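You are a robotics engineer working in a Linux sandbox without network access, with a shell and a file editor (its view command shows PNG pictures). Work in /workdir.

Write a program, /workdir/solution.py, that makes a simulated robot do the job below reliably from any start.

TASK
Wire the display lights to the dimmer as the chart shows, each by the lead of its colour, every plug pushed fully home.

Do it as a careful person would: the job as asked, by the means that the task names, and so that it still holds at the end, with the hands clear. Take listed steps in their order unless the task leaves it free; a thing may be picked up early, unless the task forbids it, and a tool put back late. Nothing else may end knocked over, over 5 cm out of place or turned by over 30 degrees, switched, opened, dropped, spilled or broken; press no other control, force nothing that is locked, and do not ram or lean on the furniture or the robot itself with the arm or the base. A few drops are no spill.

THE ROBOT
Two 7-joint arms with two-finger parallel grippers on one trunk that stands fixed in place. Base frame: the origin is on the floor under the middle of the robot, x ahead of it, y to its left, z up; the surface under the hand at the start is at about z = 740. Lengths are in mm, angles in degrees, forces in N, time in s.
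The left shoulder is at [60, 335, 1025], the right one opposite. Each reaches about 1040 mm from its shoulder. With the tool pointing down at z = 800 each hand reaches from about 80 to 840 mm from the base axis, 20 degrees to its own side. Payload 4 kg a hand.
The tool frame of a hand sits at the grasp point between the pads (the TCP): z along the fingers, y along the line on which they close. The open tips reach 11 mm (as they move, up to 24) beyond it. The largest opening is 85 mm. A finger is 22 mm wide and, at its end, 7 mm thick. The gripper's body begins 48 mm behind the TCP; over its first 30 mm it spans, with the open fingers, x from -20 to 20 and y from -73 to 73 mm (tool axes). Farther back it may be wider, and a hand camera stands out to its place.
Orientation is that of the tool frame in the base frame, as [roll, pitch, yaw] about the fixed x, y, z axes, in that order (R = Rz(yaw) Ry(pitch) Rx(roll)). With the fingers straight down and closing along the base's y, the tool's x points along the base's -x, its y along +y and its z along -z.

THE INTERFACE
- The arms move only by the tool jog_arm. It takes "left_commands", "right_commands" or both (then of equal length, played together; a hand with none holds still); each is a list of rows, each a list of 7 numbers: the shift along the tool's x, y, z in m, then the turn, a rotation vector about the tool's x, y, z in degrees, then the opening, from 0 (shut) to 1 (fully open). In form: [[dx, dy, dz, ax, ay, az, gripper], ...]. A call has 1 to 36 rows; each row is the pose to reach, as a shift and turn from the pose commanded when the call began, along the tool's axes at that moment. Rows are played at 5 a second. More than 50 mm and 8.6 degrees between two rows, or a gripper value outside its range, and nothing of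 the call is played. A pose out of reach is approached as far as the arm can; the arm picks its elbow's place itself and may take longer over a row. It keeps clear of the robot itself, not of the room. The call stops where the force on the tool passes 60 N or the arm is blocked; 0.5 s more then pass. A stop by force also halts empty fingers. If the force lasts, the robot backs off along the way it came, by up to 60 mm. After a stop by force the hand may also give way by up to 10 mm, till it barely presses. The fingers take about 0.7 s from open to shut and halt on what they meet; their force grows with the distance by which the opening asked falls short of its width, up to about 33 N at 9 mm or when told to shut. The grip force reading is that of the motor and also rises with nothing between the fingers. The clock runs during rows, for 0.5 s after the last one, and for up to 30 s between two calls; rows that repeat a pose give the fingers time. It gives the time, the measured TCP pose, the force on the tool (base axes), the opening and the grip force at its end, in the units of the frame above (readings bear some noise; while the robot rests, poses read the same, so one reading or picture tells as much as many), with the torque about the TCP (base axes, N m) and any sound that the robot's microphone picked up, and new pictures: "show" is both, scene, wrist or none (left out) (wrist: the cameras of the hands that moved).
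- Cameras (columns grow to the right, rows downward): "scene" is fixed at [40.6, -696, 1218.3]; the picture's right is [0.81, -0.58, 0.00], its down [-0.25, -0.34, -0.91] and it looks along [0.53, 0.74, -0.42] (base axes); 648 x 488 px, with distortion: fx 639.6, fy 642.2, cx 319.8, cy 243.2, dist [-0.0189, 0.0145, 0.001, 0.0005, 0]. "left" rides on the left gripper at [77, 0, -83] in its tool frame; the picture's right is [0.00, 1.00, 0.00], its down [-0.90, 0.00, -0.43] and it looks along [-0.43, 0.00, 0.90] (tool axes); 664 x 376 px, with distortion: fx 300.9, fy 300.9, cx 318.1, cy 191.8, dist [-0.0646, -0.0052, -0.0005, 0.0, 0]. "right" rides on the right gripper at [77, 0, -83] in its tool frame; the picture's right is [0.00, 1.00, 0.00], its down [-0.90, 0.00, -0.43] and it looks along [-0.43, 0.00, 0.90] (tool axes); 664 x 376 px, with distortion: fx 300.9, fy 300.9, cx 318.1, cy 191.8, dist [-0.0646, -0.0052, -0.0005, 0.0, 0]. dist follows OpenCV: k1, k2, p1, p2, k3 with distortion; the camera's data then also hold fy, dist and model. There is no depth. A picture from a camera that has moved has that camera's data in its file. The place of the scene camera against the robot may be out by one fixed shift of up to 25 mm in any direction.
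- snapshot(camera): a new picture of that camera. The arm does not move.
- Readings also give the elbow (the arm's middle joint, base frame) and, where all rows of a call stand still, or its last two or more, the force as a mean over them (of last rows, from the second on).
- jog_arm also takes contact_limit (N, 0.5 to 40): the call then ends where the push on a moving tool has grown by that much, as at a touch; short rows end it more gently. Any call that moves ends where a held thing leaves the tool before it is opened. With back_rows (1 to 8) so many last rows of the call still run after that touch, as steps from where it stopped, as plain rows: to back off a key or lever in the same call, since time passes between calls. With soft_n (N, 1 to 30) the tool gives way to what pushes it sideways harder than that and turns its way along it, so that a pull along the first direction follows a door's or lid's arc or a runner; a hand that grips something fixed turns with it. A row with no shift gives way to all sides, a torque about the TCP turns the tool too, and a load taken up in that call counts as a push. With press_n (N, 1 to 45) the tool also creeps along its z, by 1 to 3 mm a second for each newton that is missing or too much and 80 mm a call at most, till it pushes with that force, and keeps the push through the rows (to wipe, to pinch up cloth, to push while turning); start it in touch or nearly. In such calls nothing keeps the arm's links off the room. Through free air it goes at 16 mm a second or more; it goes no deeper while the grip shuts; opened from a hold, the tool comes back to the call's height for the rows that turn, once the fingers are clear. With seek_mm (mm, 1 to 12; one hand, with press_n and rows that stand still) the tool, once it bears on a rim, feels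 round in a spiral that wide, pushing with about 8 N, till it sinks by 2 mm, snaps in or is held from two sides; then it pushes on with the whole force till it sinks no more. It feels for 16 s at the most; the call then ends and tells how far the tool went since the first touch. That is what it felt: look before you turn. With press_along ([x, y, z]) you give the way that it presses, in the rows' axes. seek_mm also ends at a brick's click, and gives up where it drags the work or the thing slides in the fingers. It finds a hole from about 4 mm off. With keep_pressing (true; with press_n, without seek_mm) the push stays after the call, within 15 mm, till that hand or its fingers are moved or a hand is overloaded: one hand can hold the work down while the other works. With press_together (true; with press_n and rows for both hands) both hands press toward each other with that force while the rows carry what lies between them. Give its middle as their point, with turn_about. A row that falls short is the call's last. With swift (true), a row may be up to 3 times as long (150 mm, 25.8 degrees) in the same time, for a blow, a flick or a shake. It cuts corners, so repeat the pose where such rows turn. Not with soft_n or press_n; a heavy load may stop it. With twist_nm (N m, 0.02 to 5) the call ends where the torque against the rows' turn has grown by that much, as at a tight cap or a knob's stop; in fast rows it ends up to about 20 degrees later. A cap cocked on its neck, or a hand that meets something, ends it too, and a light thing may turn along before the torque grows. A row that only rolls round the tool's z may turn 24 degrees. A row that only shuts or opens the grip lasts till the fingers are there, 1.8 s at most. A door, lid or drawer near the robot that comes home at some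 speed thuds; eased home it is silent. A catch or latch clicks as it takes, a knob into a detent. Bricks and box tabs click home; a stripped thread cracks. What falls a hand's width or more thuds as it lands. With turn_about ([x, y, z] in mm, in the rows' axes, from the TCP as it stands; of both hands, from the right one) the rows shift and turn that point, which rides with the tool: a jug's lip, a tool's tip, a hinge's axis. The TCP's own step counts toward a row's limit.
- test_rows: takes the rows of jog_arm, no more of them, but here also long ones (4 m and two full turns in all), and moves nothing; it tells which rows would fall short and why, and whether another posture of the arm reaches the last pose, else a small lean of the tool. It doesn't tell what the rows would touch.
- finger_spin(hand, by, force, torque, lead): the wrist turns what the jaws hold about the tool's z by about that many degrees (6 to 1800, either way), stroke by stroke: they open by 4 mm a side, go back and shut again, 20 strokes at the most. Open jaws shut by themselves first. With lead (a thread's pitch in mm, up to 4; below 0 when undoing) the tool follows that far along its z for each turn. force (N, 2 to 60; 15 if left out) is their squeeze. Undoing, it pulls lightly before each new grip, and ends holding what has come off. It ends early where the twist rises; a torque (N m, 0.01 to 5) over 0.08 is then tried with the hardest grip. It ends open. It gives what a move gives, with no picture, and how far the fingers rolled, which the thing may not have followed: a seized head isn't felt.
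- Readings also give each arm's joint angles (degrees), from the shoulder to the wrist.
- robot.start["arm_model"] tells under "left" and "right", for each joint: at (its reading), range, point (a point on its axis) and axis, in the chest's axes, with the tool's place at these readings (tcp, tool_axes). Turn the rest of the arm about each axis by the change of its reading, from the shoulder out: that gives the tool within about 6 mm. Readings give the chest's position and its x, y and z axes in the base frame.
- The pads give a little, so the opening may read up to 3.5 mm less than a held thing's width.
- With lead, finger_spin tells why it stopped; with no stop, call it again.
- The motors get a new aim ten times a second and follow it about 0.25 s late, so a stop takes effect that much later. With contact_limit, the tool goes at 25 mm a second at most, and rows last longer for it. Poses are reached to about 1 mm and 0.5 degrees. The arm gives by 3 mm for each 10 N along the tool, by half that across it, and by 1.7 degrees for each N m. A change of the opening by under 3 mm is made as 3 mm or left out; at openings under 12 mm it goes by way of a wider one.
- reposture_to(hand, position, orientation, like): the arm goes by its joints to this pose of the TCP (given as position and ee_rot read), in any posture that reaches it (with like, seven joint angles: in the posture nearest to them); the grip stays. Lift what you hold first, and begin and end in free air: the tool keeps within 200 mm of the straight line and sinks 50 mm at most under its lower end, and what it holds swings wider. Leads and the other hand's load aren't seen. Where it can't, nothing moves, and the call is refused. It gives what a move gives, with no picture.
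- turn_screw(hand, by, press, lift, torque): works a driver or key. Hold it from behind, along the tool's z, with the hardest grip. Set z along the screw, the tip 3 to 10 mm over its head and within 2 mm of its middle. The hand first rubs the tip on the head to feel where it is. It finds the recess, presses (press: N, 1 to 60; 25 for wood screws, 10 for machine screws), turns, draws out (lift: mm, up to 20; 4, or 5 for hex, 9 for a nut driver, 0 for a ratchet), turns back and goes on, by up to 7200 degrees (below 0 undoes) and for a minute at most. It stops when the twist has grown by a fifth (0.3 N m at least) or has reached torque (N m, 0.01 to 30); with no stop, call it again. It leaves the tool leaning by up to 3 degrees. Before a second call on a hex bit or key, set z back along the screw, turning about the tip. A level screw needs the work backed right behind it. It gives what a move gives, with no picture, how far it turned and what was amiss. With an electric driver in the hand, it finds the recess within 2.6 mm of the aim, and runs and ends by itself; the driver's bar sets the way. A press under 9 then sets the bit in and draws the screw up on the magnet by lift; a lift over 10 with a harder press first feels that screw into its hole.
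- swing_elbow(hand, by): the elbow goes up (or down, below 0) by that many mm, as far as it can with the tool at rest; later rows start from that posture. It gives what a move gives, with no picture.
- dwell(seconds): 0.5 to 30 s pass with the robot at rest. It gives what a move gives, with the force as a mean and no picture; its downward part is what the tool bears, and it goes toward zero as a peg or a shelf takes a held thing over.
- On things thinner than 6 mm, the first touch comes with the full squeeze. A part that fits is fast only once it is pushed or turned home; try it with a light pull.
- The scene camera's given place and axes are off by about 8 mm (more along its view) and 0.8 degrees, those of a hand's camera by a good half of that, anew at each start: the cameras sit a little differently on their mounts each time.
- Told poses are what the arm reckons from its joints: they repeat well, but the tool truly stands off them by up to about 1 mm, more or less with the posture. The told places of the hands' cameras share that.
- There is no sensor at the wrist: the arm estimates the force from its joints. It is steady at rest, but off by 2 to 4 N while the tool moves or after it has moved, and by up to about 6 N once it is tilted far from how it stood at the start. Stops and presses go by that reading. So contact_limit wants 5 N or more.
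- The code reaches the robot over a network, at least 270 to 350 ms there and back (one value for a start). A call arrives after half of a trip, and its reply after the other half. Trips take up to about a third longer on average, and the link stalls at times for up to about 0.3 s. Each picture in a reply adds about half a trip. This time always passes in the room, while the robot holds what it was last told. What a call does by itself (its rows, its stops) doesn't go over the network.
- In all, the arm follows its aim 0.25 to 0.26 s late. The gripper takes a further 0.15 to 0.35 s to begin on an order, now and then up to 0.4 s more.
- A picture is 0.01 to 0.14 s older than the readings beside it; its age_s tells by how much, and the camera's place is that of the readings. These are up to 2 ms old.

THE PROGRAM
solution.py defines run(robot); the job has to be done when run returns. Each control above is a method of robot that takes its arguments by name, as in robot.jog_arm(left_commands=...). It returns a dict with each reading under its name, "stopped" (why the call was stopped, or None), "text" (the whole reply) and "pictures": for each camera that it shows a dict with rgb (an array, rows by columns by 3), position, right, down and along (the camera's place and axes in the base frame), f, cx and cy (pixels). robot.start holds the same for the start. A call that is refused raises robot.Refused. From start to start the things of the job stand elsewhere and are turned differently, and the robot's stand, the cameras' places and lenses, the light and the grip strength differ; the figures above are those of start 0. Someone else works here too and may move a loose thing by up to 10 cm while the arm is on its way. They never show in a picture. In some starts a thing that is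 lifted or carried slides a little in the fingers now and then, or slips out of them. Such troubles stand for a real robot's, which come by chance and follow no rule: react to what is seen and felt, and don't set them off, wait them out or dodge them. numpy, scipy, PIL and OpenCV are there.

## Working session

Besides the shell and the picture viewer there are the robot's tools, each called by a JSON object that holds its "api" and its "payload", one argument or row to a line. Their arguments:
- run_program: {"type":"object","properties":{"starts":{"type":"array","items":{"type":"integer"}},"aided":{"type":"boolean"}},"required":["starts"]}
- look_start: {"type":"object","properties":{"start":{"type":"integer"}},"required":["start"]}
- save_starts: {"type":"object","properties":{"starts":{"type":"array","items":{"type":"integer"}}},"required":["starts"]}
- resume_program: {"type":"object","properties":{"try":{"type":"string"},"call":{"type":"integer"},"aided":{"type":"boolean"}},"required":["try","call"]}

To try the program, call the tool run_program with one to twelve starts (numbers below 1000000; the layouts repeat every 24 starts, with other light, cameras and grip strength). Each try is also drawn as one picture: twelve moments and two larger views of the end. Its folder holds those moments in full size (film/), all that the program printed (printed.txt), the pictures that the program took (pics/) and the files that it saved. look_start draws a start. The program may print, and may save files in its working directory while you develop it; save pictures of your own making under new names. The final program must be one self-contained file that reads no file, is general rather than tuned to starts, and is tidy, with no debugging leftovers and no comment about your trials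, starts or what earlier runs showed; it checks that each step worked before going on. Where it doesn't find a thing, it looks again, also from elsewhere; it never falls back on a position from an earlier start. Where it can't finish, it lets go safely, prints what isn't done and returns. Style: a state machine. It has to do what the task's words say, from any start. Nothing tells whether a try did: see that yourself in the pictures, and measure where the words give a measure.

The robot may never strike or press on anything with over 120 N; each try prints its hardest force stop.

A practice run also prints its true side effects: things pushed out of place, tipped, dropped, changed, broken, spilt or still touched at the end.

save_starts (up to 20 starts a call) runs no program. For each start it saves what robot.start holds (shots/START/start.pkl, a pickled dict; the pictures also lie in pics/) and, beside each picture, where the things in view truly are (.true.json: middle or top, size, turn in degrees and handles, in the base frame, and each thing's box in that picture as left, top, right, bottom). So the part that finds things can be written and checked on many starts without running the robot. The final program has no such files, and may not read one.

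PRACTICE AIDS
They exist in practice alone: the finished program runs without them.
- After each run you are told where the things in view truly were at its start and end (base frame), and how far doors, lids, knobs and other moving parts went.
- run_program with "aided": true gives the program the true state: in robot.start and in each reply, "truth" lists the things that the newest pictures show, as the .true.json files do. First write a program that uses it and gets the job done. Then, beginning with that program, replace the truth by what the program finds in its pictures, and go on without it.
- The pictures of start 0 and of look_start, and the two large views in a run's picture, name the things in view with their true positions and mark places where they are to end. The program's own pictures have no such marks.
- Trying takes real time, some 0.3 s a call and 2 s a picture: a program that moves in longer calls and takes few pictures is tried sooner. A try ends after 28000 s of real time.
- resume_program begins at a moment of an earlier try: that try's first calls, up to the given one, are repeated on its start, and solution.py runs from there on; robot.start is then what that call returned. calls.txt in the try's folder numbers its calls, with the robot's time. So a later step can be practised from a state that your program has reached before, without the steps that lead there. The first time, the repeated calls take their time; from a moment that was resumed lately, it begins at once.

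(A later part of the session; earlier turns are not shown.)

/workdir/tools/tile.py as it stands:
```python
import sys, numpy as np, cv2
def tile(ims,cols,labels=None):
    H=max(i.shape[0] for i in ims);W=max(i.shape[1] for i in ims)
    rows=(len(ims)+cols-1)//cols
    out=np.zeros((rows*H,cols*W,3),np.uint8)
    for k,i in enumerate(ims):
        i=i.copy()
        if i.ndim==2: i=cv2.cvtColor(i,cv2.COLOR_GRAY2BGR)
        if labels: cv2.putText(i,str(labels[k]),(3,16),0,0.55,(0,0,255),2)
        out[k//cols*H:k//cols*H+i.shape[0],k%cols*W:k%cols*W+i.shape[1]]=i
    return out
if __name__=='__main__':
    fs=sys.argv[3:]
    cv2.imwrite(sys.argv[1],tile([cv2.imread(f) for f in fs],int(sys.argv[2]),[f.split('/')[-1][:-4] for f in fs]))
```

```bash
cd /workdir; cat src/40_plugs.py
```

```text
# ---------------------------------------------------------------------------
# Plugs and cords. A plug's frame sits in the middle of its body, with x
# toward its tip and z up.
# ---------------------------------------------------------------------------

PLUG_WIDTH = {"round": 12.0, "flat": 16.0}
PLUG_HEIGHT = 12.0
PLUG_FRONT, PLUG_TIP, PLUG_REAR = 13.5, 23.0, -13.0
CORD_WIDTH = 4.5
CORD_START = 36.0                   # from a plug's middle to the nearest place where the fingers can take its cord
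LEAD_LENGTH = 540.0                 # between the middles of its plugs


def plug_parts(width):
    """A plug's body and the stiff part of its cord, as corner points."""
    return [box((PLUG_REAR, PLUG_FRONT), (-width / 2, width / 2), (-6, 6)), box((-25, PLUG_REAR), (-4, 4), (-4, 4))]


def weighted(*groups):
    """Probes: points and their weights, from groups of points that share a weight among them."""
    return (np.concatenate([points for _, points in groups]),
            np.concatenate([np.full(len(points), weight / len(points)) for weight, points in groups]))


def plug_probes(width, heights):
    """Probes on and around a plug, at which its colour sums to about one on a true plug."""
    edge, rear, front = width / 2 - 0.8, PLUG_REAR + 0.8, PLUG_FRONT - 0.8
    return weighted((0.4, lattice(np.linspace(rear, front - 3, 7), (-edge, edge), heights)),
                    (0.1, lattice((rear,), (-edge, edge), heights)),
                    (0.15, lattice((front,), np.linspace(-edge, edge, 4), heights[-1:])),
                    (0.15, lattice((-9, -3, 3, 9), (0,), heights[-1:])),
                    (0.2, lattice((-16, -19, -22, -26, -30), (0,), (-1,))),
                    (-0.4, lattice((-10, 0, 10), (-edge - 8, edge + 8), (0,))),
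                    (-0.1, lattice((27, 30, 33), (0,), (-1,))),
                    (-0.1, lattice((-22,), (-8, 8), (0,))))


def cord_probes(rear, front):
    """The same for a straight piece of cord."""
    along = np.linspace(rear, front, 7)
    return weighted((1.1, lattice(along, (-1.3, 0, 1.3), (0,))), (-0.3, lattice(along, (-5.5, 5.5), (0,))))


def placed(points, places):
    """Points of a frame, set down at each of these places (x, y, z, yaw)."""
    cos, sin = np.cos(np.radians(places[:, 3:])), np.sin(np.radians(places[:, 3:]))
    x, y, z = points.T
    return places[:, None, :3] + np.stack([cos * x - sin * y, sin * x + cos * y, z + 0 * cos], -1)


def places_around(pose, steps):
    """Places (x, y, z, yaw) at these steps (ahead, left, up, turn) from a level pose."""
    return np.c_[pose.apply(steps[:, :3]), pose.yaw + steps[:, 3]]


def pose_at(place):
    return level_pose(place[:3], place[3])


def rate(view, image, probes, places):
    """The weighted sum of an image over the probes, set down at each of these places."""
    points, weights = probes
    return np.concatenate([view.sample(image, placed(points, some)) @ weights
                           for some in np.array_split(places, len(places) // 8000 + 1)])


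def fit(view, evidence, width, place):
    """The level plug near this place that fits the picture best, and how well."""
    probes, steps = plug_probes(width, (-5.2, 0, 5.2)), np.arange(-2, 3)
    moves = lattice(steps, steps, (0,), steps * 3.5)
    for size in (2.0, 1.0, 0.5, 0.25):
        places = place + size * moves
        scores = rate(view, evidence, probes, places)
        place = places[np.argmax(scores)]
    return pose_at(place), float(scores.max())


class Sight:
    """What one view shows of the leads on the table in front of the row."""

    def __init__(self, view, row, depth, seated):
        self.view, self.row, self.depth = view, row, depth
        boxes = [row.apply(box((-1, 90), (along, along + 40), (0, 62))) for along in np.arange(-700.0, 700.0, 40.0)]
        ahead = row.local(view.table_points)[..., 0]
        shown = view.unhidden(3) * (ahead < 0) * (ahead > -depth) * ~view.covered_by(boxes)
        self.shares = {colour: share * shown for colour, share in view.colours.items()}
        self.clutter = np.max([*self.shares.values()], 0)
        self.loose = ~view.covered_by([pose.apply(part) for pose in seated for part in plug_parts(16)], 3)

    def plugs(self, colour, width):
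        """The loose plugs of this colour, best first. Where another lead covers one, that counts half."""
        view = self.view
        reach = 1.2 * (view.pose.p[2] - TABLE)
        steps = np.arange(-reach, reach, 2.5)
        spots = grid(level_pose([*view.pose.p[:2], TABLE + PLUG_HEIGHT / 2], 0.0), steps, steps, 0.0)
        own = cv2.GaussianBlur(view.sample(self.shares[colour] * self.loose, spots), (0, 0), 1.8)
        own *= np.hypot(steps[:, None], steps) < reach
        seeds = spots[own > 0.33][np.argsort(-own[own > 0.33])[:1500]]
        if not len(seeds):
            return []
        places = np.c_[np.repeat(seeds, 18, 0), np.tile(np.arange(0.0, 360.0, 20.0), len(seeds))]
        evidence = np.maximum(self.shares[colour], 0.5 * self.clutter) * self.loose
        scores = rate(view, evidence, plug_probes(width, (0,)), places)
        found = []
        while len(found) < 12 and scores.max() > 0.45:
            best = places[np.argmax(scores)]
            scores[np.linalg.norm(places[:, :2] - best[:2], axis=1) < 11] = 0
            found += [Piece(colour, width, *fit(view, evidence, width, best + [0, 0, 0, about]), self)
                      for about in (0, 180)]
        return distinct(plug for plug in found if plug.score > 0.6)

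    def cord_near(self, piece):
        """The pieces of cord that this view shows at and near one that another view showed."""
        found = []
        for along in (0.0, -10.0, 10.0, -20.0, 20.0):
            steps = lattice((along,), np.arange(-22.0, 22.1, 0.5), (0,), np.arange(-40.0, 41.0, 4.0))
            places = places_around(piece.pose, steps)
            scores = rate(self.view, self.shares[piece.colour], cord_probes(-11, 11), places)
            best = np.argmax(scores - np.abs(steps[:, 1]) / 80)
            if scores[best] > 0.6 and piece.arc - along >= CORD_START:
                found.append(replace(piece, pose=pose_at(places[best]), sight=self, arc=piece.arc - along))
        return found


@dataclass(eq=False)
class Piece:
    """A plug, or a piece of cord with its x toward the plug that is to be fetched by it."""
    colour: str
    width: float
    pose: Pose
    score: float
    sight: Sight
    arc: float = 0.0                # along the cord to that plug
    hangs: bool = False             # the cord runs on over the table's edge
    on_edge: bool = False           # a flat plug that stands on its narrow side
    urgent: bool = False            # that plug lies where other leads will cover it, or is hidden already

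    XS, YS = np.arange(-60.0, 61.0), np.arange(-28.0, 29.0)

    @property
    def is_plug(self):
        return self.arc == 0

    @property
    def height(self):
        return PLUG_HEIGHT if self.is_plug else CORD_WIDTH

    @property
    def from_row(self):
        return -self.sight.row.local(self.pose.p)[0]

    @cached_property
    def strays(self):
        """Two maps over XS and YS: of all that lies on, under or beside this piece, and of its bulky parts."""
        view, shares = self.sight.view, dict(self.sight.shares)
        own = [box((-70, -25 if self.is_plug else 70), (-5, 5), (-5 if self.is_plug else 0, 0))]
        if self.is_plug:
            own += plug_parts(self.width)
            tip = box((PLUG_FRONT, PLUG_TIP + 1), (-self.width / 2, self.width / 2), (-6, 3))
            shares["black"] = shares["black"] * ~view.covered_by([self.pose.apply(tip)], 1)
        shares[self.colour] = shares[self.colour] * ~view.covered_by(map(self.pose.apply, own), 2)
        taken = view.sample(np.max([*shares.values()], 0), grid(self.pose, self.XS, self.YS, 0.0)) > 0.55
        return [cv2.morphologyEx(taken.astype(np.uint8), cv2.MORPH_OPEN, shape) for shape in (disc(1), disc(4))]

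    def stray_area(self, middle, half_length, half_width, bulky=False):
        return int(self.strays[bulky][np.abs(self.XS - middle) <= half_length][:, np.abs(self.YS) <= half_width].sum())


def distinct(plugs):
    """The best of these plugs, without those that overlap a better one."""
    kept = []
    for plug in sorted(plugs, key=lambda plug: -plug.score):
        offsets = [np.abs(other.pose.local(plug.pose.p)) for other in kept]
        if not any(offset[0] < 24 and offset[1] < 10 for offset in offsets):
            kept.append(plug)
    return kept


@dataclass(frozen=True)
class Tilt:
    """How a plug truly lies, against the level pose in which it was found."""
    ahead: float = 0.0
    rise: float = 0.0
    pitch: float = 0.0              # nose up
    roll: float = 0.0

    @property
    def pose(self):
        return Pose(np.array([self.ahead, 0.0, self.rise]), turn("y", -self.pitch) @ turn("x", self.roll))

    def at_most(self, pitch, roll):
        return replace(self, pitch=min(self.pitch, pitch), roll=np.clip(self.roll, -roll, roll))

    def unrolled(self):
        """After shutting fingers have turned the plug flat, in which it sinks about half way to the table."""
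        resting = PLUG_FRONT * np.sin(np.radians(abs(self.pitch)))
        return replace(self, rise=(self.rise + resting) / 2, roll=0.0) if self.roll else self


@lru_cache(maxsize=None)
def plug_shape(width):
    """The convex parts of a plug as they show in a picture: its bevelled body, its sleeve and the start of its cord."""
    sizes = np.array([13.9, width / 2, PLUG_HEIGHT / 2]) - 1.45 * (1 - np.eye(3))
    ring = np.array([turn("x", angle)[:, 1] for angle in range(0, 360, 30)])
    cones = [((-13.5, 4.4), (-23.0, 2.7)), ((-13.5, 2.2), (-40.0, 2.2))]
    return [np.concatenate([box(*zip(-size, size)) for size in sizes]) + [0.25, 0.0, 0.0],
            *[np.concatenate([ring * radius + [x, 0.0, 0.0] for x, radius in cone]) for cone in cones]]


def outside(pixels, corners):
    """How far these pixels lie outside the convex hull of some corners."""
    hull = corners[cv2.convexHull(corners.astype(np.float32), returnPoints=False)[:, 0]]
    normals = (np.roll(hull, -1, 0) - hull) @ [[0.0, -1.0], [1.0, 0.0]]
    normals /= np.linalg.norm(normals, axis=1, keepdims=True)
    return (pixels @ normals.T - (hull * normals).sum(1)).max(1)


def outline(view, plug):
    """The places near a plug at which its colour ends in this view, to a third of a pixel."""
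    corner = np.floor(view.project(plug.pose.p)) - 48
    own = cv2.warpAffine(view.colours[plug.colour], np.c_[3.0 * np.eye(2), -3.0 * corner], (288, 288)) > 0.5
    pixels = np.argwhere(own & ~ndimage.binary_erosion(own, border_value=1))[::3, ::-1] / 3.0 + corner
    return pixels[outside(pixels, view.project(plug.pose.apply(box((-24, 19), (-14, 14), (-6, 12))))) < 0]


def fit_outlines(plug, views):
    """The pose, in a plug's own frame, in which its shape fits these views best; and the share of outline that fits.

    Each view may be out by a small shift, and all outlines by a common thickness.
    """
    outlines = [outline(view, plug) for view in views]
    if len(views) < 2 or min(map(len, outlines)) < 40:
        return None, 0.0

    def misses(values):
        pose, shifts = plug.pose.nudged(values[:6]), values[7:].reshape(-1, 2)
        parts = [pose.apply(part) for part in plug_shape(plug.width)]
        apart = [np.min([outside(pixels + shift, view.project(part)) for part in parts], 0)
                 for view, pixels, shift in zip(views, outlines, shifts)]
        return np.r_[np.concatenate(apart) - values[6], np.repeat(0.5 * shifts, 16)]

    rest = np.zeros(1 + 2 * len(views))
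    fits = [least_squares(misses, np.r_[0, 0, 1, roll, 0, 0, rest], loss="cauchy", f_scale=0.6, ftol=1e-4,
                          x_scale=np.r_[1, 1, 1, 5, 5, 5, rest + 1]) for roll in (-30, 0, 30, 90)]
    best = min(fits, key=lambda each: each.cost)
    return plug.pose.inverse() @ plug.pose.nudged(best.x[:6]), np.mean(np.abs(best.fun[:sum(map(len, outlines))]) < 1)


def tilt_of(plug, views):
    """A plug's tilt as these views show it. One that is doubtful, or too slight to matter, counts as none."""
    pose, share = fit_outlines(plug, views)
    if share < 0.8 or not (np.abs(pose.p - [0.0, 0.0, 4.0]) < 6.0).all():
        return Tilt()
    _, dip, roll = Rotation.from_matrix(pose.R).as_euler("ZYX", degrees=True)
    sides = 2 if plug.width > PLUG_HEIGHT else 4
    pitch, roll = -dip - 1.0, wrap(sides * roll) / sides
    if abs(pitch) < 2.5 and abs(roll) < 12.0 and pose.p[2] < 1.4:
        return Tilt()
    return Tilt(pose.p[0], pose.p[2], pitch, roll * (abs(roll) >= 12.0))


def follow_cord(sights, plug, length):
    """The visible pieces of the cord that leaves a plug; it is followed under other leads too."""
    steps, probes = lattice((0,), np.arange(-3.0, 3.1, 0.75), (0,), np.arange(-48.0, 49.0, 6.0)), cord_probes(0, 15)
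    pose, pieces, hidden = plug.pose.nudged([-24, 0, 0, 0, 0, 180]), [], 0
    for arc in np.arange(30.0, length, 6.0):
        sag = min(arc / 120, 1.0) * (plug.pose.p[2] - TABLE - CORD_WIDTH / 2)
        places = places_around(pose.at_height(plug.pose.p[2] - sag), steps)
        own = np.array([rate(sight.view, sight.shares[plug.colour], probes, places) for sight in sights])
        any_lead = np.max([rate(sight.view, sight.clutter, probes, places) for sight in sights], 0)
        best = np.argmax(own.max(0) + 0.3 * any_lead - np.abs(steps[:, 1]) / 25 - np.abs(steps[:, 3]) / 160)
        pose = pose_at(places[best]).nudged([6, 0, 0, 0, 0, 0])
        score = float(own[:, best].max())
        hidden = 0 if score > 0.35 else hidden + 1
        if hidden > 5:
            break
        if score > 0.55 and arc >= CORD_START:
            lying = pose.nudged([0, 0, 0, 0, 0, 180]).at_height(TABLE + CORD_WIDTH / 2)
            clearest = sights[np.argmax(own[:, best])]
            pieces.append(replace(plug, width=CORD_WIDTH, pose=lying, sight=clearest, arc=float(arc)))
    return pieces


def far_end(sights, colour, seat):
    """The pieces of cord by which the other end of a lead that is home at one end can be fetched."""
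    pieces = follow_cord(sights, Piece(colour, CORD_WIDTH, seat, 0.5, sights[0]), LEAD_LENGTH - CORD_START)
    hangs = any(piece.from_row > piece.sight.depth - 50 for piece in pieces[-1:])
    outward = [replace(piece, pose=piece.pose.nudged([0, 0, 0, 0, 0, 180]), arc=LEAD_LENGTH - piece.arc, hangs=hangs)
               for piece in pieces[::-2] if piece.arc > 200]
    lost = not outward or not hangs and outward[0].arc > 180
    return outward + (hanging_end(sights, colour, seat) if lost else [])


def hanging_end(sights, colour, seat):
    """The pieces of a cord that runs over the table's edge, followed from that edge inward."""
    steps = lattice((30.0 - sights[0].depth,), np.arange(-380.0, 380.0), (0,), np.arange(-64.0, 65.0, 8.0))
    places = places_around(seat.at_height(TABLE + CORD_WIDTH / 2), steps)
    scores = np.max([rate(sight.view, sight.shares[colour], cord_probes(-8, 14), places) for sight in sights], 0)
    if scores.max() < 0.6:
        return []
    beyond = pose_at(places[np.argmax(scores)]).nudged([-24, 0, 0, 0, 0, 180])
    pieces = follow_cord(sights, Piece(colour, CORD_WIDTH, beyond, 0.5, sights[0], hangs=True), 130.0)
    return [replace(piece, arc=piece.arc + 100.0) for piece in pieces[::2]]


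def course(pieces):
    """Points a millimetre apart along these pieces of one lead."""
    arcs = [piece.arc for piece in pieces]
    return np.transpose([np.interp(np.arange(arcs[0], arcs[-1] + 1), arcs, coordinates)
                         for coordinates in np.transpose([piece.pose.p for piece in pieces])])


def breach(view, line, k):
    """How much the colour of a cord is broken near one point of its course."""
    way = line[min(k + 8, len(line) - 1)] - line[max(k - 8, 0)]
    frame = level_pose(line[k], np.degrees(np.arctan2(way[1], way[0])))
    strip = view.sample(view.balanced, grid(frame, np.arange(-12.0, 13.0), np.arange(-3.0, 3.1, 0.5), 0.0))
    usual = np.median(view.sample(view.balanced, line[None, max(k - 30, 0):k + 31])[0], 0)
    return np.linalg.norm(strip - usual, axis=2).min(1).max()


def underpasses(sights, strands):
    """For each colour, at how many crossings its strands lie under one of another colour."""
    counts, courses = Counter(), [(strand[0].colour, course(strand)) for strand in strands]
    for (colour, line), (other, across) in itertools.combinations(courses, 2):
        apart = np.linalg.norm(line[:, None, :2] - across[:, :2], axis=2)
        for i, j in np.argwhere((apart < 1.0) & (apart == ndimage.minimum_filter(apart, 31)) & (colour != other)):
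            view = min((sight.view for sight in sights), key=lambda view: np.linalg.norm(view.pose.p - line[i]))
            counts[colour if breach(view, line, i) > breach(view, across, j) else other] += 1
    return counts


def standing_out(view, colour, width, seat):
    """How far a plug of this colour stands out of its socket, judged by its rear edge; None if it isn't there."""
    offsets = np.arange(-18.0, 18.1, 0.25)
    across = np.linspace(-1, 1, 13) * (width / 2 - 0.7)
    strip = view.sample(view.colours[colour], grid(seat, PLUG_REAR + offsets, across, -PLUG_HEIGHT / 2))
    profile = np.minimum(strip[:, across < -3.3].mean(1), strip[:, across > 3.3].mean(1))
    rise = ndimage.gaussian_filter1d(profile, 4.0, order=1)
    edge = offsets[0] + 0.25 * peak(rise * (offsets < 6))
    return -float(edge) if profile[(offsets > edge + 2) & (offsets < edge + 14)].mean() > 0.45 else None
```

```bash
cd /workdir; cat src/50_planning.py src/60_arms.py
```

```text
# ---------------------------------------------------------------------------
# Planning of grasps, and of places at which to lay a plug down
# ---------------------------------------------------------------------------

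GRIP_SHIFT = -4.0                   # at best the pads hold a plug this far ahead of its middle
CARRY_HEIGHT = 85.0                 # of a carried plug, above the table
TURNING_ROOM = 110.0                # a hand this far from the row can turn freely
TRAIL = 120.0                       # a plug that is held by its cord trails at most this far from the fingers
PINCH = 8                           # an area of stray cord, in square mm, that spoils a grip
GIVING, TAKING = (16.0, -15.0), (-8.0, 15.0)        # shift and lean of the two hands in a hand-over
ROLL = 15.0                         # beside the row, the gripper leans this far away from it
COMB_END = 22.0                     # a stroke along a plug ends this far past its middle


class Purpose(Enum):
    """What a hand goes down to a lead for."""
    INSERT = auto()                 # to take a plug to its socket
    HAND_OVER = auto()              # to pass a flat plug that stands on edge to the other hand, which takes it flat
    COMB = auto()                   # to push another cord off a plug
    LAY = auto()                    # to lay a plug where it can be taken better
    PRESS = auto()                  # to push a plug that is in its socket once more


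@lru_cache(maxsize=None)
def gripper_points(opening):
    """Points all over the fingers, the gripper's body and its camera, in the tool's axes."""
    parts = [*finger_parts(opening), box((-45, 45), (-45, 45), (-200, -80)), box((-62, 0), (-30, 30), (-200, -100)),
             box((40, 104), (-27, 27), (-125, -58))]
    points = [a + (b - a) * share for part in parts for a, b in itertools.combinations(part, 2)
              for share in np.linspace(0, 1, 5)]
    return np.unique(np.round(points), axis=0)


def gripper_is_clear(tool, opening, row, seated):
    """Whether the gripper keeps off the table, the boxes, what stands on them, and the plugs that are home."""
    x, y, z = row.local(tool.apply(gripper_points(opening))).T
    hits = (z < -3) | ((x > -3) & (z < 64)) | ((x > 20) & (z < 225))
    for pose in seated:
        hits |= (x > -42) & (np.abs(y - row.local(pose.p)[1]) < 11) & (np.abs(z - SOCKET_HEIGHT) < 9)
    return not hits.any()


def best_shift(plug):
    return GIVING[0] if plug.on_edge else GRIP_SHIFT


@dataclass(eq=False)
class Grasp:
    hand: str
    piece: Piece
    shift: float                    # along the piece, from its middle
    lean: float = 0.0
    roll: float = 0.0               # about the piece's length
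    stroke: float = 0.0             # the fingers stay open and go this far along the piece
    about: float = 0.0              # 180 with the camera ahead of the piece
    posture: Posture = Posture.INWARD

    @property
    def opening(self):
        return self.piece.width + (14.0 if self.stroke else 7.0 if self.roll else 10.0 if self.piece.is_plug else 12.0)

    @cached_property
    def point(self):
        return self.piece.pose.apply([self.shift, 0.0, 0.0])

    @cached_property
    def plug_pose(self):
        """The plug that is moved. Held by its cord, it is taken to trail straight ahead of the fingers."""
        return self.piece.pose.nudged([min(self.piece.arc, TRAIL), 0, (PLUG_HEIGHT - self.piece.height) / 2, 0, 0, 0])

    @cached_property
    def pinched(self):
        """The area of stray cord that would come between the pads."""
        return self.piece.stray_area(self.shift, 12, self.piece.width / 2 + (1.5 if self.piece.is_plug else 6.0))

    @cached_property
    def trodden(self):
        """The area of stray cord under and between the fingers."""
        return self.piece.stray_area(self.shift, 13, self.opening / 2 + 9)

    @cached_property
    def tool(self):
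        """The tool's pose: its tips just off the table, or just above a cord that lies beside the plug."""
        axes = self.piece.pose.R @ turn("x", self.roll) @ tool_axes(self.about, self.lean)
        pads = np.concatenate([*finger_parts(self.piece.width)[::4], *finger_parts(self.opening)[::4]])
        lowest = (pads @ axes[2]).min()
        clearance = 0.5 if self.roll else 4.5 if self.piece.is_plug and self.trodden > PINCH else 1.3
        return Pose(self.point + axes[:, 2] * (clearance - self.piece.height / 2 - lowest) / axes[2, 2], axes)

    @property
    def ends(self):
        """The tool's poses at both ends of its stroke."""
        return self.tool, self.tool.shifted(self.piece.pose.R[:, 0] * self.stroke)

    @property
    def held(self):
        return self.tool.inverse() @ self.plug_pose

    @property
    def taker(self):
        """The grasp with which the other hand would take over the plug."""
        return Grasp(OTHER[self.hand], replace(self.piece, on_edge=False), *TAKING)

    @property
    def is_in_reach(self):
        lifted = self.tool.shifted(UP * CARRY_HEIGHT)
        return all(in_reach(self.hand, self.posture, tool) for tool in (*self.ends, lifted))

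    def reaches(self, seat):
        return in_reach(self.hand, self.posture, seat @ self.held.inverse())

    def held_at(self, height):
        """The plug in the tool's axes, if it lies on the table and the tool has come down to this height."""
        return self.tool.at_height(height).inverse() @ self.plug_pose

    def purpose(self, seat):
        """What this grasp is good for, with a plug that has to go to this seat."""
        if self.stroke:
            return Purpose.COMB
        if self.piece.is_plug and not (self.about or self.roll) and self.pinched < PINCH:
            if self.piece.on_edge:
                if (self.shift, self.lean) == GIVING and self.taker.reaches(seat):
                    return Purpose.HAND_OVER
            elif GRIP_SHIFT - 5 <= self.shift <= GRIP_SHIFT and self.lean >= 0 and self.reaches(seat):
                return Purpose.INSERT
        return Purpose.LAY

    @property
    def awkwardness(self):
        """The cost of this grasp: for a poor hold, a slanted hand, other leads in the way and a doubtful sighting."""
        piece = self.piece
        if self.stroke:
            swept_on = piece.stray_area(-24.0 * np.sign(self.stroke), 7, piece.width / 2)
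            hold = abs(self.stroke) / 200 + 0.25 * (self.stroke < 0) + self.trodden / 40 + min(swept_on / 15, 2.0)
        else:
            hold = abs(self.shift - best_shift(piece)) / 25 if piece.is_plug else 0.5 + piece.arc / 70
        slant = (abs(self.lean) + abs(self.roll)) / 30 + self.about / 300
        bulk = piece.stray_area(self.shift + self.stroke / 2, 11 + abs(self.stroke) / 2, self.opening / 2 + 7, True)
        crowding = self.pinched / PINCH + self.trodden / 100 + 4.0 * (self.trodden > 125 or bulk > 10)
        across = piece.hangs and SIDE[self.hand] * self.point[1] < 0
        return hold + slant + crowding + 4.0 * max(0.8 - piece.score, 0.0) + 0.4 * across

    def likeness(self, other):
        """How much this grasp should be shunned because the other one has led to nothing."""
        if other.piece.colour != self.piece.colour or bool(other.stroke) != bool(self.stroke):
            return 0.0
        if self.stroke:
            same_plug = np.linalg.norm(other.piece.pose.p - self.piece.pose.p) < 30
            return 0.6 + 1.4 * (same_plug and other.stroke * self.stroke > 0)
        distance = np.linalg.norm(other.point - self.point)
        same_way = other.hand == self.hand and other.about == self.about
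        return (distance < 26) * (0.8 + 1.0 * (distance < 8) + 0.6 * same_way)


def grasps_of(piece):
    """All the ways of taking a piece, or of combing a plug that is covered, that are worth a thought."""
    ways = [(0.0, lean) for lean in (0.0, 15.0, -15.0)]
    if piece.is_plug:
        shifts = (GRIP_SHIFT, GRIP_SHIFT - 5, 4.0, 10.0, GIVING[0], -14.0, -18.0)
        ways = [(shift, lean) for shift in shifts for lean in (0.0, 10.0, 20.0, GIVING[1])]
        if piece.from_row < 70.0:
            away = np.sign(piece.sight.row.R[:, 0] @ piece.pose.R[:, 1])
            ways += [(shift, lean, away * ROLL) for shift, lean in ways]
        plain = Grasp("left", piece, best_shift(piece))
        if plain.pinched >= PINCH or plain.trodden > 50:
            ways += [(-way * before, lean, 0.0, way * (before + COMB_END)) for way in (1, -1)
                     for before in (16.0, 23.0, 30.0, 37.0, 44.0) for lean in (0.0, 15.0, -15.0)]
    grasps = [Grasp(hand, piece, *way, about=about) for hand in HANDS for way in ways for about in (0.0, 180.0)]
    return grasps + [replace(grasp, posture=Posture.OUTWARD) for grasp in grasps if piece.is_plug and not piece.on_edge
                     and not grasp.about and 70.0 < SIDE[grasp.hand] * piece.pose.yaw % 360.0 < 200.0]


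def would_curl(plug, plugs, socket, sockets):
    """Whether a lead would get a loop in it: it lies smoothly if its left plug goes to its left socket."""
    leftward = sum(each.pose.R[:, 1] for each in plugs)
    left_plug = max(plugs, key=lambda each: each.pose.p @ leftward)
    return (plug is left_plug) != (socket is max(sockets, key=lambda each: each.along))


def is_handy(plug_pose, seat, on_edge):
    """Whether a plug can be taken from this pose straight to its seat: by one hand, or if it stands on edge by both."""
    def grip(shift, lean):
        return Pose(np.array([shift, 0.0, 0.0]), tool_axes(0.0, lean)).nudged([0, 0, -20, 0, 0, 0])

    ways = [(GIVING, TAKING)] if on_edge else [((GRIP_SHIFT, lean),) * 2 for lean in (0.0, 10.0, 20.0)]
    return any(in_reach(hand, posture, plug_pose @ grip(*first), spare=35.0)
               and in_reach(OTHER[hand] if on_edge else hand, posture, seat @ grip(*last))
               for hand in HANDS for first, last in ways for posture in ([Posture.INWARD] if on_edge else Posture))


def places_beside(plug, sights):
    """Clear poses next to a plug, just far enough from the row for the upright gripper, the best first."""
    row = plug.sight.row
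    yaw = wrap(plug.pose.yaw - row.yaw)
    if plug.from_row > 58.0 or abs(yaw) > 135.0:
        return []
    steps = lattice((-62.0, -68.0), row.local(plug.pose.p)[1] + np.arange(-60.0, 61.0, 10.0), (PLUG_HEIGHT / 2,),
                    (np.clip(yaw, -100.0, 100.0),))
    places = [pose_at(place) for place in places_around(row, steps)]
    costs = [max(Grasp("left", replace(plug, pose=place, sight=sight), GRIP_SHIFT).awkwardness for sight in sights)
             + np.linalg.norm(place.p - plug.pose.apply([45.0, 0.0, 0.0])) / 100 for place in places]
    return [places[k] for k in np.argsort(costs) if costs[k] < 3.0]


def resting_places(now, piece, straighten, sockets, sights, anchors, used):
    """Poses at which to lay a held plug, the best first: near by, clear of other leads and within its lead's length.

    A plug that is held by its cord only follows well when it is drawn straight back.
    One that its cord has tilted comes to lie level where the cord is drawn out straight behind it.
    """
    arc, row = piece.arc, piece.sight.row
    steps = lattice(np.arange(-200.0, -119.0, 20.0), np.arange(sockets[-1].along - 60, sockets[0].along + 61, 20.0),
                    (PLUG_HEIGHT / 2,), (0, 25, -25, 50, -50, 75, -75, 100, -100, 135, -135))
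    places = places_around(row, steps + [0.0, 0.0, 0.0, now.yaw - row.yaw])

    def way_from(point):
        """From this point to each place, as a complex number whose real axis is the plug's heading there."""
        return (places[:, :2] - point[:2]) @ [1, 1j] / np.exp(1j * np.radians(places[:, 3]))

    around = lattice(np.arange(-28.0, 29.0, 3.0), np.arange(-27.0, 28.0, 3.0), (-3,))
    clutter = np.max([rate(sight.view, sight.clutter, (around, np.full(len(around), 9.0)), places)
                      for sight in sights], 0)
    moved = way_from(now.p)
    costs = clutter / 30 + np.abs(moved) / 100 + np.abs(steps[:, 3]) / 60
    if arc:
        costs += (np.abs(moved.imag) + 2 * np.maximum(moved.real + 50, 0)) * arc / 3000
    if straighten:
        drawn = way_from((anchors or [piece.pose])[0].apply([-150.0, 0.0, 0.0]))
        slack = np.maximum((340.0 if anchors else 240.0) - np.abs(drawn), 0)
        costs += np.abs(np.angle(drawn, deg=True)) / 15 + slack / 30
    fingers = placed(np.array([[-min(arc, TRAIL), 0.0, 0.0]]), places)[:, 0]
    tether = 0.72 * (LEAD_LENGTH - arc)
    costs += sum(np.maximum(np.linalg.norm(fingers - pose.p, axis=1) - tether, 0) / 4 for pose in anchors)
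    costs += sum(1.0 * (np.linalg.norm(places[:, :3] - pose.p, axis=1) < 30) for pose in used)
    return [pose_at(place) for place in places[np.argsort(costs)[:600]]]


# ---------------------------------------------------------------------------
# The arms
# ---------------------------------------------------------------------------

class Arms:
    """Moves the hands by poses in the base frame and keeps the newest readings."""

    def __init__(self, robot):
        self.robot, self.reply = robot, robot.start
        self.openings = {hand: FULL_OPENING for hand in HANDS}
        self.mounts = {hand: level_pose(np.zeros(3), 0.0) for hand in HANDS}
        self.views, self.heard = {}, set()

    def pose(self, hand):
        axes = Rotation.from_euler("xyz", self.reply[hand + "_ee_rot"], degrees=True).as_matrix()
        return Pose(np.array(self.reply[hand + "_position"], float), axes)

    def width(self, hand):
        return float(self.reply[hand + "_gripper_width"])

    def joints(self, hand):
        return np.array(self.reply[hand + "_joint angles"], float)

    def posture(self, hand):
        return Posture.INWARD if self.joints(hand)[5] < 0 else Posture.OUTWARD

    def is_in(self, hand, posture):
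        """Whether the arm has this posture, with no joint wound the long way round."""
        joints = self.joints(hand)
        unwound = joints[1] > 0 and joints[2] < 30 and abs(joints[4] - posture.joints[4]) < 160
        return self.posture(hand) is posture and unwound

    def is_at(self, hand, pose, distance=3.0, angle=3.0):
        step = self.pose(hand).step_to(pose)
        return np.linalg.norm(step[:3]) < distance and np.linalg.norm(step[3:]) < angle

    def call(self, control, **orders):
        """Calls one of the robot's controls; tells whether it ran to its end."""
        try:
            self.reply = reply = getattr(self.robot, control)(**orders)
        except self.robot.Refused:
            return False
        self.heard |= {sound for sound in ("snap", "pop") if sound in str(reply.get("heard"))}
        for hand, picture in (reply.get("pictures") or {}).items():
            if hand in HANDS:
                self.views[hand] = View(picture, hand, self.pose(hand), self.width(hand), self.mounts)
        return not reply.get("stopped")

    def rows(self, hand, poses):
        steps = [self.pose(hand).step_to(pose) for pose in poses]
        opening = self.openings[hand] / FULL_OPENING
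        return [[*map(float, step[:3] / 1000), *map(float, step[3:]), opening] for step in steps]

    def path(self, hand, waypoints, stride):
        """Poses from the present one through the waypoints, close enough together for rows."""
        poses, here, posture = [], self.pose(hand), self.posture(hand)
        for waypoint in waypoints:
            swing = facing(hand, posture, waypoint) - facing(hand, posture, here)
            rest = Rotation.from_matrix(here.R.T @ turn("z", -swing) @ waypoint.R).as_rotvec()
            angle = abs(swing) + np.degrees(np.linalg.norm(rest))
            count = int(max(np.linalg.norm(waypoint.p - here.p) / stride, angle / 7.8)) + 1
            poses += [Pose(here.p + (waypoint.p - here.p) * share,
                           turn("z", swing * share) @ here.R @ Rotation.from_rotvec(rest * share).as_matrix())
                      for share in np.arange(1, count + 1) / count]
            here = waypoint
        return poses

    def move(self, stride=45.0, look=False, limit=None, **waypoints):
        """Takes one or both hands through their waypoints; tells whether nothing stopped them."""
        paths = {hand: self.path(hand, poses, stride) for hand, poses in waypoints.items()}
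        length = max(map(len, paths.values())) + 1
        paths = {hand: poses + poses[-1:] * (length - len(poses)) for hand, poses in paths.items()}
        for first in range(0, length, 22):
            orders = {hand + "_commands": self.rows(hand, poses[first:first + 22]) for hand, poses in paths.items()}
            if limit:
                orders["contact_limit"] = limit
            if look and first + 22 >= length:
                orders["show"] = "wrist"
            if not self.call("jog_arm", **orders):
                return False
        return True

    def go(self, hand, *waypoints, **options):
        return self.move(**{hand: waypoints}, **options)

    def feel(self, hand, goal, force, stride):
        """Goes toward a pose until the tool meets something with this force, and leaves no push on it."""
        if self.go(hand, goal, stride=stride, limit=force):
            here = self.pose(hand)
            if np.linalg.norm(here.p - goal.p) > 3.0:
                self.go(hand, here.shifted(here.p - goal.p))

    def tow(self, hand, *waypoints, force):
        """Carries a lead along; where it is caught, the hand goes back a little to leave it slack."""
        start = self.pose(hand)
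        if self.go(hand, *waypoints, limit=force):
            return True
        back = start.p - self.pose(hand).p
        self.go(hand, self.pose(hand).shifted(back * 20.0 / max(np.linalg.norm(back), 20.0)), stride=10.0)
        return False

    def stay(self, hand, **options):
        """Rows that stand still, for the fingers to move or for a press."""
        rows = [[0.0] * 6 + [self.openings[hand] / FULL_OPENING]] * 4
        return self.call("jog_arm", **{hand + "_commands": rows}, **options)

    def set_opening(self, hand, opening):
        self.openings[hand] = opening
        self.stay(hand)

    def change_posture(self, hand, pose, posture):
        angles = Rotation.from_matrix(pose.R).as_euler("xyz", degrees=True).tolist()
        self.call("reposture_to", hand=hand, position=pose.p.tolist(), orientation=angles, like=list(posture.joints))
```

```bash
cd /workdir; cat tools/t_pop.py; cat tools/t_plan.py; cat tools/lib.py; cat dev/recorder.py; ls runs | sed 's/_.*//' | sort | uniq -c | tr '\n' ' '
```

```text
import sys; sys.path.insert(0,'/workdir/tools')
from lib import *
for d in sorted(sum([glob.glob(f'/workdir/runs/{r}*') for r in sys.argv[1:]],[])):
    if not os.path.exists(d+'/log.pkl'): continue
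    run=os.path.basename(d); L=load(run); N=notes(run)
    for k,r in enumerate(L):
        if 'pop' in str(r.get('heard')) or 'thud' in str(r.get('heard')):
            mv=[t for kk,t in N if kk<k and t.startswith('move')][-1].split(); h=mv[1]
            st=[t for kk,t in N if kk<k and t.startswith('STATE')][-1]
            print(run,k,r['heard'],h,mv[2],st,toolpose(L[k-1],h).p.round(),'->',toolpose(r,h).p.round(),'w',r[h+'_gripper_width'],(r.get('stopped') or '')[:14],r[h+'_force'],r['_call'][1].get('contact_limit'))
# plans on logged surveys and walks the states with a stub robot: t_plan.py RUN:idx,idx (survey numbers)
from lib import *
from t_cord import seats, draw, COL
import time
C=['blue','black','red','blue','yellow','black','red','yellow']
class Refused(Exception): pass
class Stub:
    Refused=Refused
    def __init__(s,r): s.start=dict(r); s.r=dict(r); s.r['pictures']={}; s.rows=0; s.grip=12
    def reposture_to(s,hand,position,orientation,like):
        s.r[hand+'_joint angles']=like; s.r['stopped']=None; return dict(s.r)
    def jog_arm(s,**kw):
        for h in HANDS:
            rows=kw.get(h+'_commands')
            if rows:
                s.rows+=len(rows); q=rows[-1]; p=toolpose(s.r,h).nudged(np.r_[np.array(q[:3])*1000,q[3:6]])
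                s.r[h+'_position']=p.p.tolist(); s.r[h+'_ee_rot']=Rotation.from_matrix(p.R).as_euler('xyz',degrees=True).tolist(); s.r[h+'_gripper_width']=max(q[6]*85,s.grip)
        s.r['stopped']=None; s.r['heard']='snap'; return dict(s.r)
def job(run,k):
    L=load(run); row,m,S=cal(run)
    j=Job(Stub(L[k])); j.row=row; j.sockets=S; j.arms.mounts.update(m)
    j.wiring={c:tuple(sorted([s for s,cc in zip(S,C) if cc==c],key=lambda s:abs(s.along-j.middle))) for c in set(C)}
    st=seats(L[k],row,S)
    for s in S: s.filled=any(np.linalg.norm(p.p-j.seat(s).p)<3 for _,p in st)
    j.depth=287; j.sights=[Sight(view(L[k],h,m),row,j.depth,j.seated(S)) for h in HANDS]; j.find_leads(); return j
if __name__=='__main__':
  ims=[]
  for arg in sys.argv[1:]:
    run,ks=arg.split(':'); sv=[k for k,t in notes(run) if t.startswith('plugs')]
    for k in [sv[i] for i in eval(ks+',')]:
        t=time.time(); j=job(run,k); t1=time.time()
        mv=j.best_move(j.pieces); g=mv.grasp; t2=time.time()
        j.move=mv; j.arms.robot.grip=g.piece.width; j.hover(); st=j.descend; seq=[]
        while st.__name__ not in('survey','approach','inspect'): seq.append(st.__name__); st=st()
        print(run,k,'%.1f %.1f'%(t1-t,t2-t1),dict(j.buried),g.hand,g.piece.colour,g.piece.pose.p[:2].round(),round(g.piece.pose.yaw),'arc',g.piece.arc,'sh',g.shift,g.stroke,'lean',g.lean,g.roll,g.about,g.posture.name[0],'!'*int(g.piece.urgent),'pin',g.pinched,g.trodden,mv.purpose.name,round(mv.socket.along-j.middle),'cost %.2f'%j.cost(mv),seq[1:4])
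        v=g.piece.sight.view; im=bgr(v)
        for tool,col in zip(g.ends[::-1],((255,255,255),(0,255,0))):
          for part in finger_parts(g.opening)[::4]:
            q=v.project(tool.apply(part[1::2])); cv2.polylines(im,[cv2.convexHull(np.round(q).astype(np.int32))],True,col,1)
        ims.append(im[:300,80:580])
  cv2.imwrite('view/a.png',tile(ims,3))
import glob, pickle, json, sys, os
sys.path.insert(0,'/workdir/tools')
from tile import tile
exec(''.join(open(f).read() for f in sorted(glob.glob('/workdir/src/*.py'))))
np.set_printoptions(suppress=True,precision=2,linewidth=200)
def ident(): return {h:level_pose(np.zeros(3),0) for h in HANDS}
def load(run):
    run=glob.glob(f'/workdir/runs/{run}*')[0] if not os.path.exists(run) else run
    return pickle.load(open(run+'/log.pkl','rb'))
def pic(r,c):
    p=dict(r['pictures'][c])
    if 'rgb' not in p: p['rgb']=cv2.imdecode(p['png'],1)
    return p
def toolpose(r,h): return Pose(np.array(r[h+'_position'],float),Rotation.from_euler('xyz',r[h+'_ee_rot'],degrees=True).as_matrix())
def view(r,h,mounts=None): return View(pic(r,h),h,toolpose(r,h),r[h+'_gripper_width'],mounts or ident())
def shot(s): return pickle.load(open(f'/workdir/shots/{s}/start.pkl','rb'))
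def bgr(v): return v.rgb[...,::-1].copy()
def rundir(run): return glob.glob(f'/workdir/runs/{run}')[0] if glob.glob(f'/workdir/runs/{run}') else glob.glob(f'/workdir/runs/{run}*')[0]
def load(run): return pickle.load(open(rundir(run)+'/log.pkl','rb'))
def cal(run):
    r,m,S=pickle.load(open(rundir(run)+'/cal2.pkl','rb'))
    return Pose(*r),{h:Pose(*v) for h,v in m.items()},[Socket(a,[],[k]) for k,a in S]
def notes(run): return [(int(l.split()[0]),l.split(' ',1)[1].strip()) for l in open(rundir(run)+'/notes.txt')]
def tplugs(r): return [(t['name'].split()[0],t['centre'],t['yaw']+90,t['tilt']) for t in r.get('truth',{}).get('things',[]) if 'plug' in t['name']] if isinstance(r.get('truth'),dict) else [(t['name'].split()[0],t['centre'],t['yaw']+90,t['tilt']) for t in r.get('truth') or [] if 'plug' in t['name']]
def picview(run,name,opening=26.0,mounts=None):
    f=glob.glob(f'{rundir(run)}/pics/{name}*.png')[0]; p=json.load(open(f[:-4]+'.json')); p['rgb']=cv2.imread(f)[...,::-1].copy()
    A=np.array([p['right'],p['down'],p['along']]).T; C=np.array([[0,1,0],[-0.9026,0,-0.4305],[-0.4305,0,0.9026]]).T
    R=Rotation.from_matrix(A@C.T).as_matrix(); h='left' if 'left' in f else 'right'
    return View(p,h,Pose(np.array(p['position'])-R@CAMERA_AT,R),opening,mounts or ident())
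def piccal(run):
    names=[os.path.basename(f)[:-4] for f in sorted(glob.glob(f'{rundir(run)}/pics/*.png')) if 'scene' not in f][2:]
    m=ident(); V=[picview(run,n,85.0,m) for n in names[:14]]
    row,S=measure_row(find_row(V[:2]),V[2:],m); return row,m,S


# ---- development only: records every call and reply ----
import pickle as _pk, time as _tm
class _Recorder:
    def __init__(s, robot):
        s._r = robot; s.Refused = robot.Refused; s.log = []; s.notes=[]; s.n=0
        s.start = robot.start; s._keep('start', {}, robot.start)
    def _keep(s, name, kw, reply):
        r = dict(reply); pics = {}
        for c, p in (r.get('pictures') or {}).items():
            p = dict(p); p['png'] = cv2.imencode('.png', np.asarray(p.pop('rgb')), [cv2.IMWRITE_PNG_COMPRESSION,1])[1]; pics[c] = p
        r['pictures'] = pics; r['_call'] = (name, kw); r['_n']=s.n; s.log.append(r)
    def __getattr__(s, name):
        def call(**kw):
            s.n+=1
            try: reply = getattr(s._r, name)(**kw)
            except s.Refused as e:
                s.notes.append((len(s.log)-1,'REFUSED %s %s'%(name,e))); raise
            s._keep(name, kw, reply); return reply
        return call
    def note(s,*a): s.notes.append((len(s.log)-1,' '.join(str(v) for v in a)))
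    def save(s):
        _pk.dump(s.log, open('log.pkl', 'wb'))
        open('notes.txt','w').write(''.join('%d %s\n'%n for n in s.notes))
      1 002       1 004       1 005       1 006       1 007       1 008       6 009       2 010       2 011       3 012      12 013       1 014       8 015      12 016      12 017      12 018      12 019       6 020      12 021       8 022       5 023       6 024      12 025      12 026      10 027       6 028      12 029       8 030      12 031 
```

```bash
cd /workdir; cat tools/brief.py; ls runs/031_166* | head -20
```

```text
import sys,re,glob
ALL='-a' in sys.argv
for run in [a for a in sys.argv[1:] if a!='-a']:
    out=[];cur=''
    for l in open(f'/workdir/runs/{run}/notes.txt'):
        k,t=l.rstrip().split(' ',1); w=t.split()
        if w[0]=='STATE' and w[1]=='reseat': cur+='%s RESEAT'%k
        if w[0]=='move':
            x=re.search(r' roll (\S+) (\w)',t); t=t.replace(x.group(0),'') if x else t; ex=(' R'*bool(float(x.group(1)))+' O'*(x.group(2)=='O')) if x else ''
            m=re.match(r'move (\w)\w+ (\w{3})\w* \[\s*(\S+?)\.\s+(\S+?)\.\s*\] (\S+) arc (\S+) shift (\S+) lean (\S+) about (\S+) pin (\d+) trod (\d+) for (\w)\w+ (\S+)',t).groups()
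            cur+=' | ' if cur else '%s '%k
            cur+='%s %s %s,%s,%s'%m[:5]+(' arc%d'%float(m[5]) if float(m[5]) else ' s%d'%float(m[6]))+(' L%d'%float(m[7]) if float(m[7]) else '')+(' A' if float(m[8]) else '')+ex+' '+m[11]+m[12]
        elif w[0]=='seen' and w[1]=='0': cur+=' UNSEEN'
        elif w[0]=='grip':
            d=dict(zip(w[1::2],w[2::2])); cur+=' >'+('arc%d'%float(d['arc']) if float(d['arc']) else 's%d'%float(d['shift']))+' p%s t%s %s h%s'%(d['pin'],d['trod'],d['for'][0],d['short'])
        elif w[0]=='gauged':
            T=re.findall(r'Tilt\((.*?)\)(?= Tilt| \S+ [A-Z]+$)',t); v=[float(x) for x in re.findall(r'=(?:np.float64\()?(-?[\d.e-]+)',T[0])]
            if any(v): cur+=' TILT(z%.1f p%.0f r%.0f L%s %s)'%(*v[1:],w[-2],w[-1][0])
        elif w[0]=='KINK': cur+=' '+t
        elif w[0]=='gripped': cur+=' w'+w[1]
        elif w[0] in('pushed','sought'): cur+=' %s gap%s%s'%(w[0][0].upper(),w[w.index('gap')+1],' SNAP' if 'snap' in t else ' off'+t[t.index('off [')+4:t.index(']')+1].replace('  ',' '))
        elif w[0]=='give': cur+=' GIVEUP'
        elif w[0]=='lost': cur+=' LOST'
        elif w[0]=='lay': cur+=' lay'+('(snag)' if 'stopped' in t else '')
        elif w[0]=='place': cur+=t[5:].replace(' 746.','').replace('  ',' ').replace('.','')
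        elif w[0]=='inspect':
            if w[2]=='False' and w[3]=='None': continue
            if w[3]=='None' or abs(float(w[3])+0.8)>1.2: cur+=' INSP %s %s %s'%tuple(w[1:])
        elif w[0] in('haul','tangled','taken'): cur+=' '+t.upper()
        elif w[0]=='STATE' and w[1] in('survey','finish') and cur:
            if ALL or not re.search(r'^[^|]* I\S+ >s-[49] p\d+ t\d+ I h\S+ w\S+ P gap\S+ SNAP$',cur): out.append(cur)
            cur=''
    print('==',run); print('\n'.join(out))ls: cannot access 'runs/031_166*': No such file or directory
```

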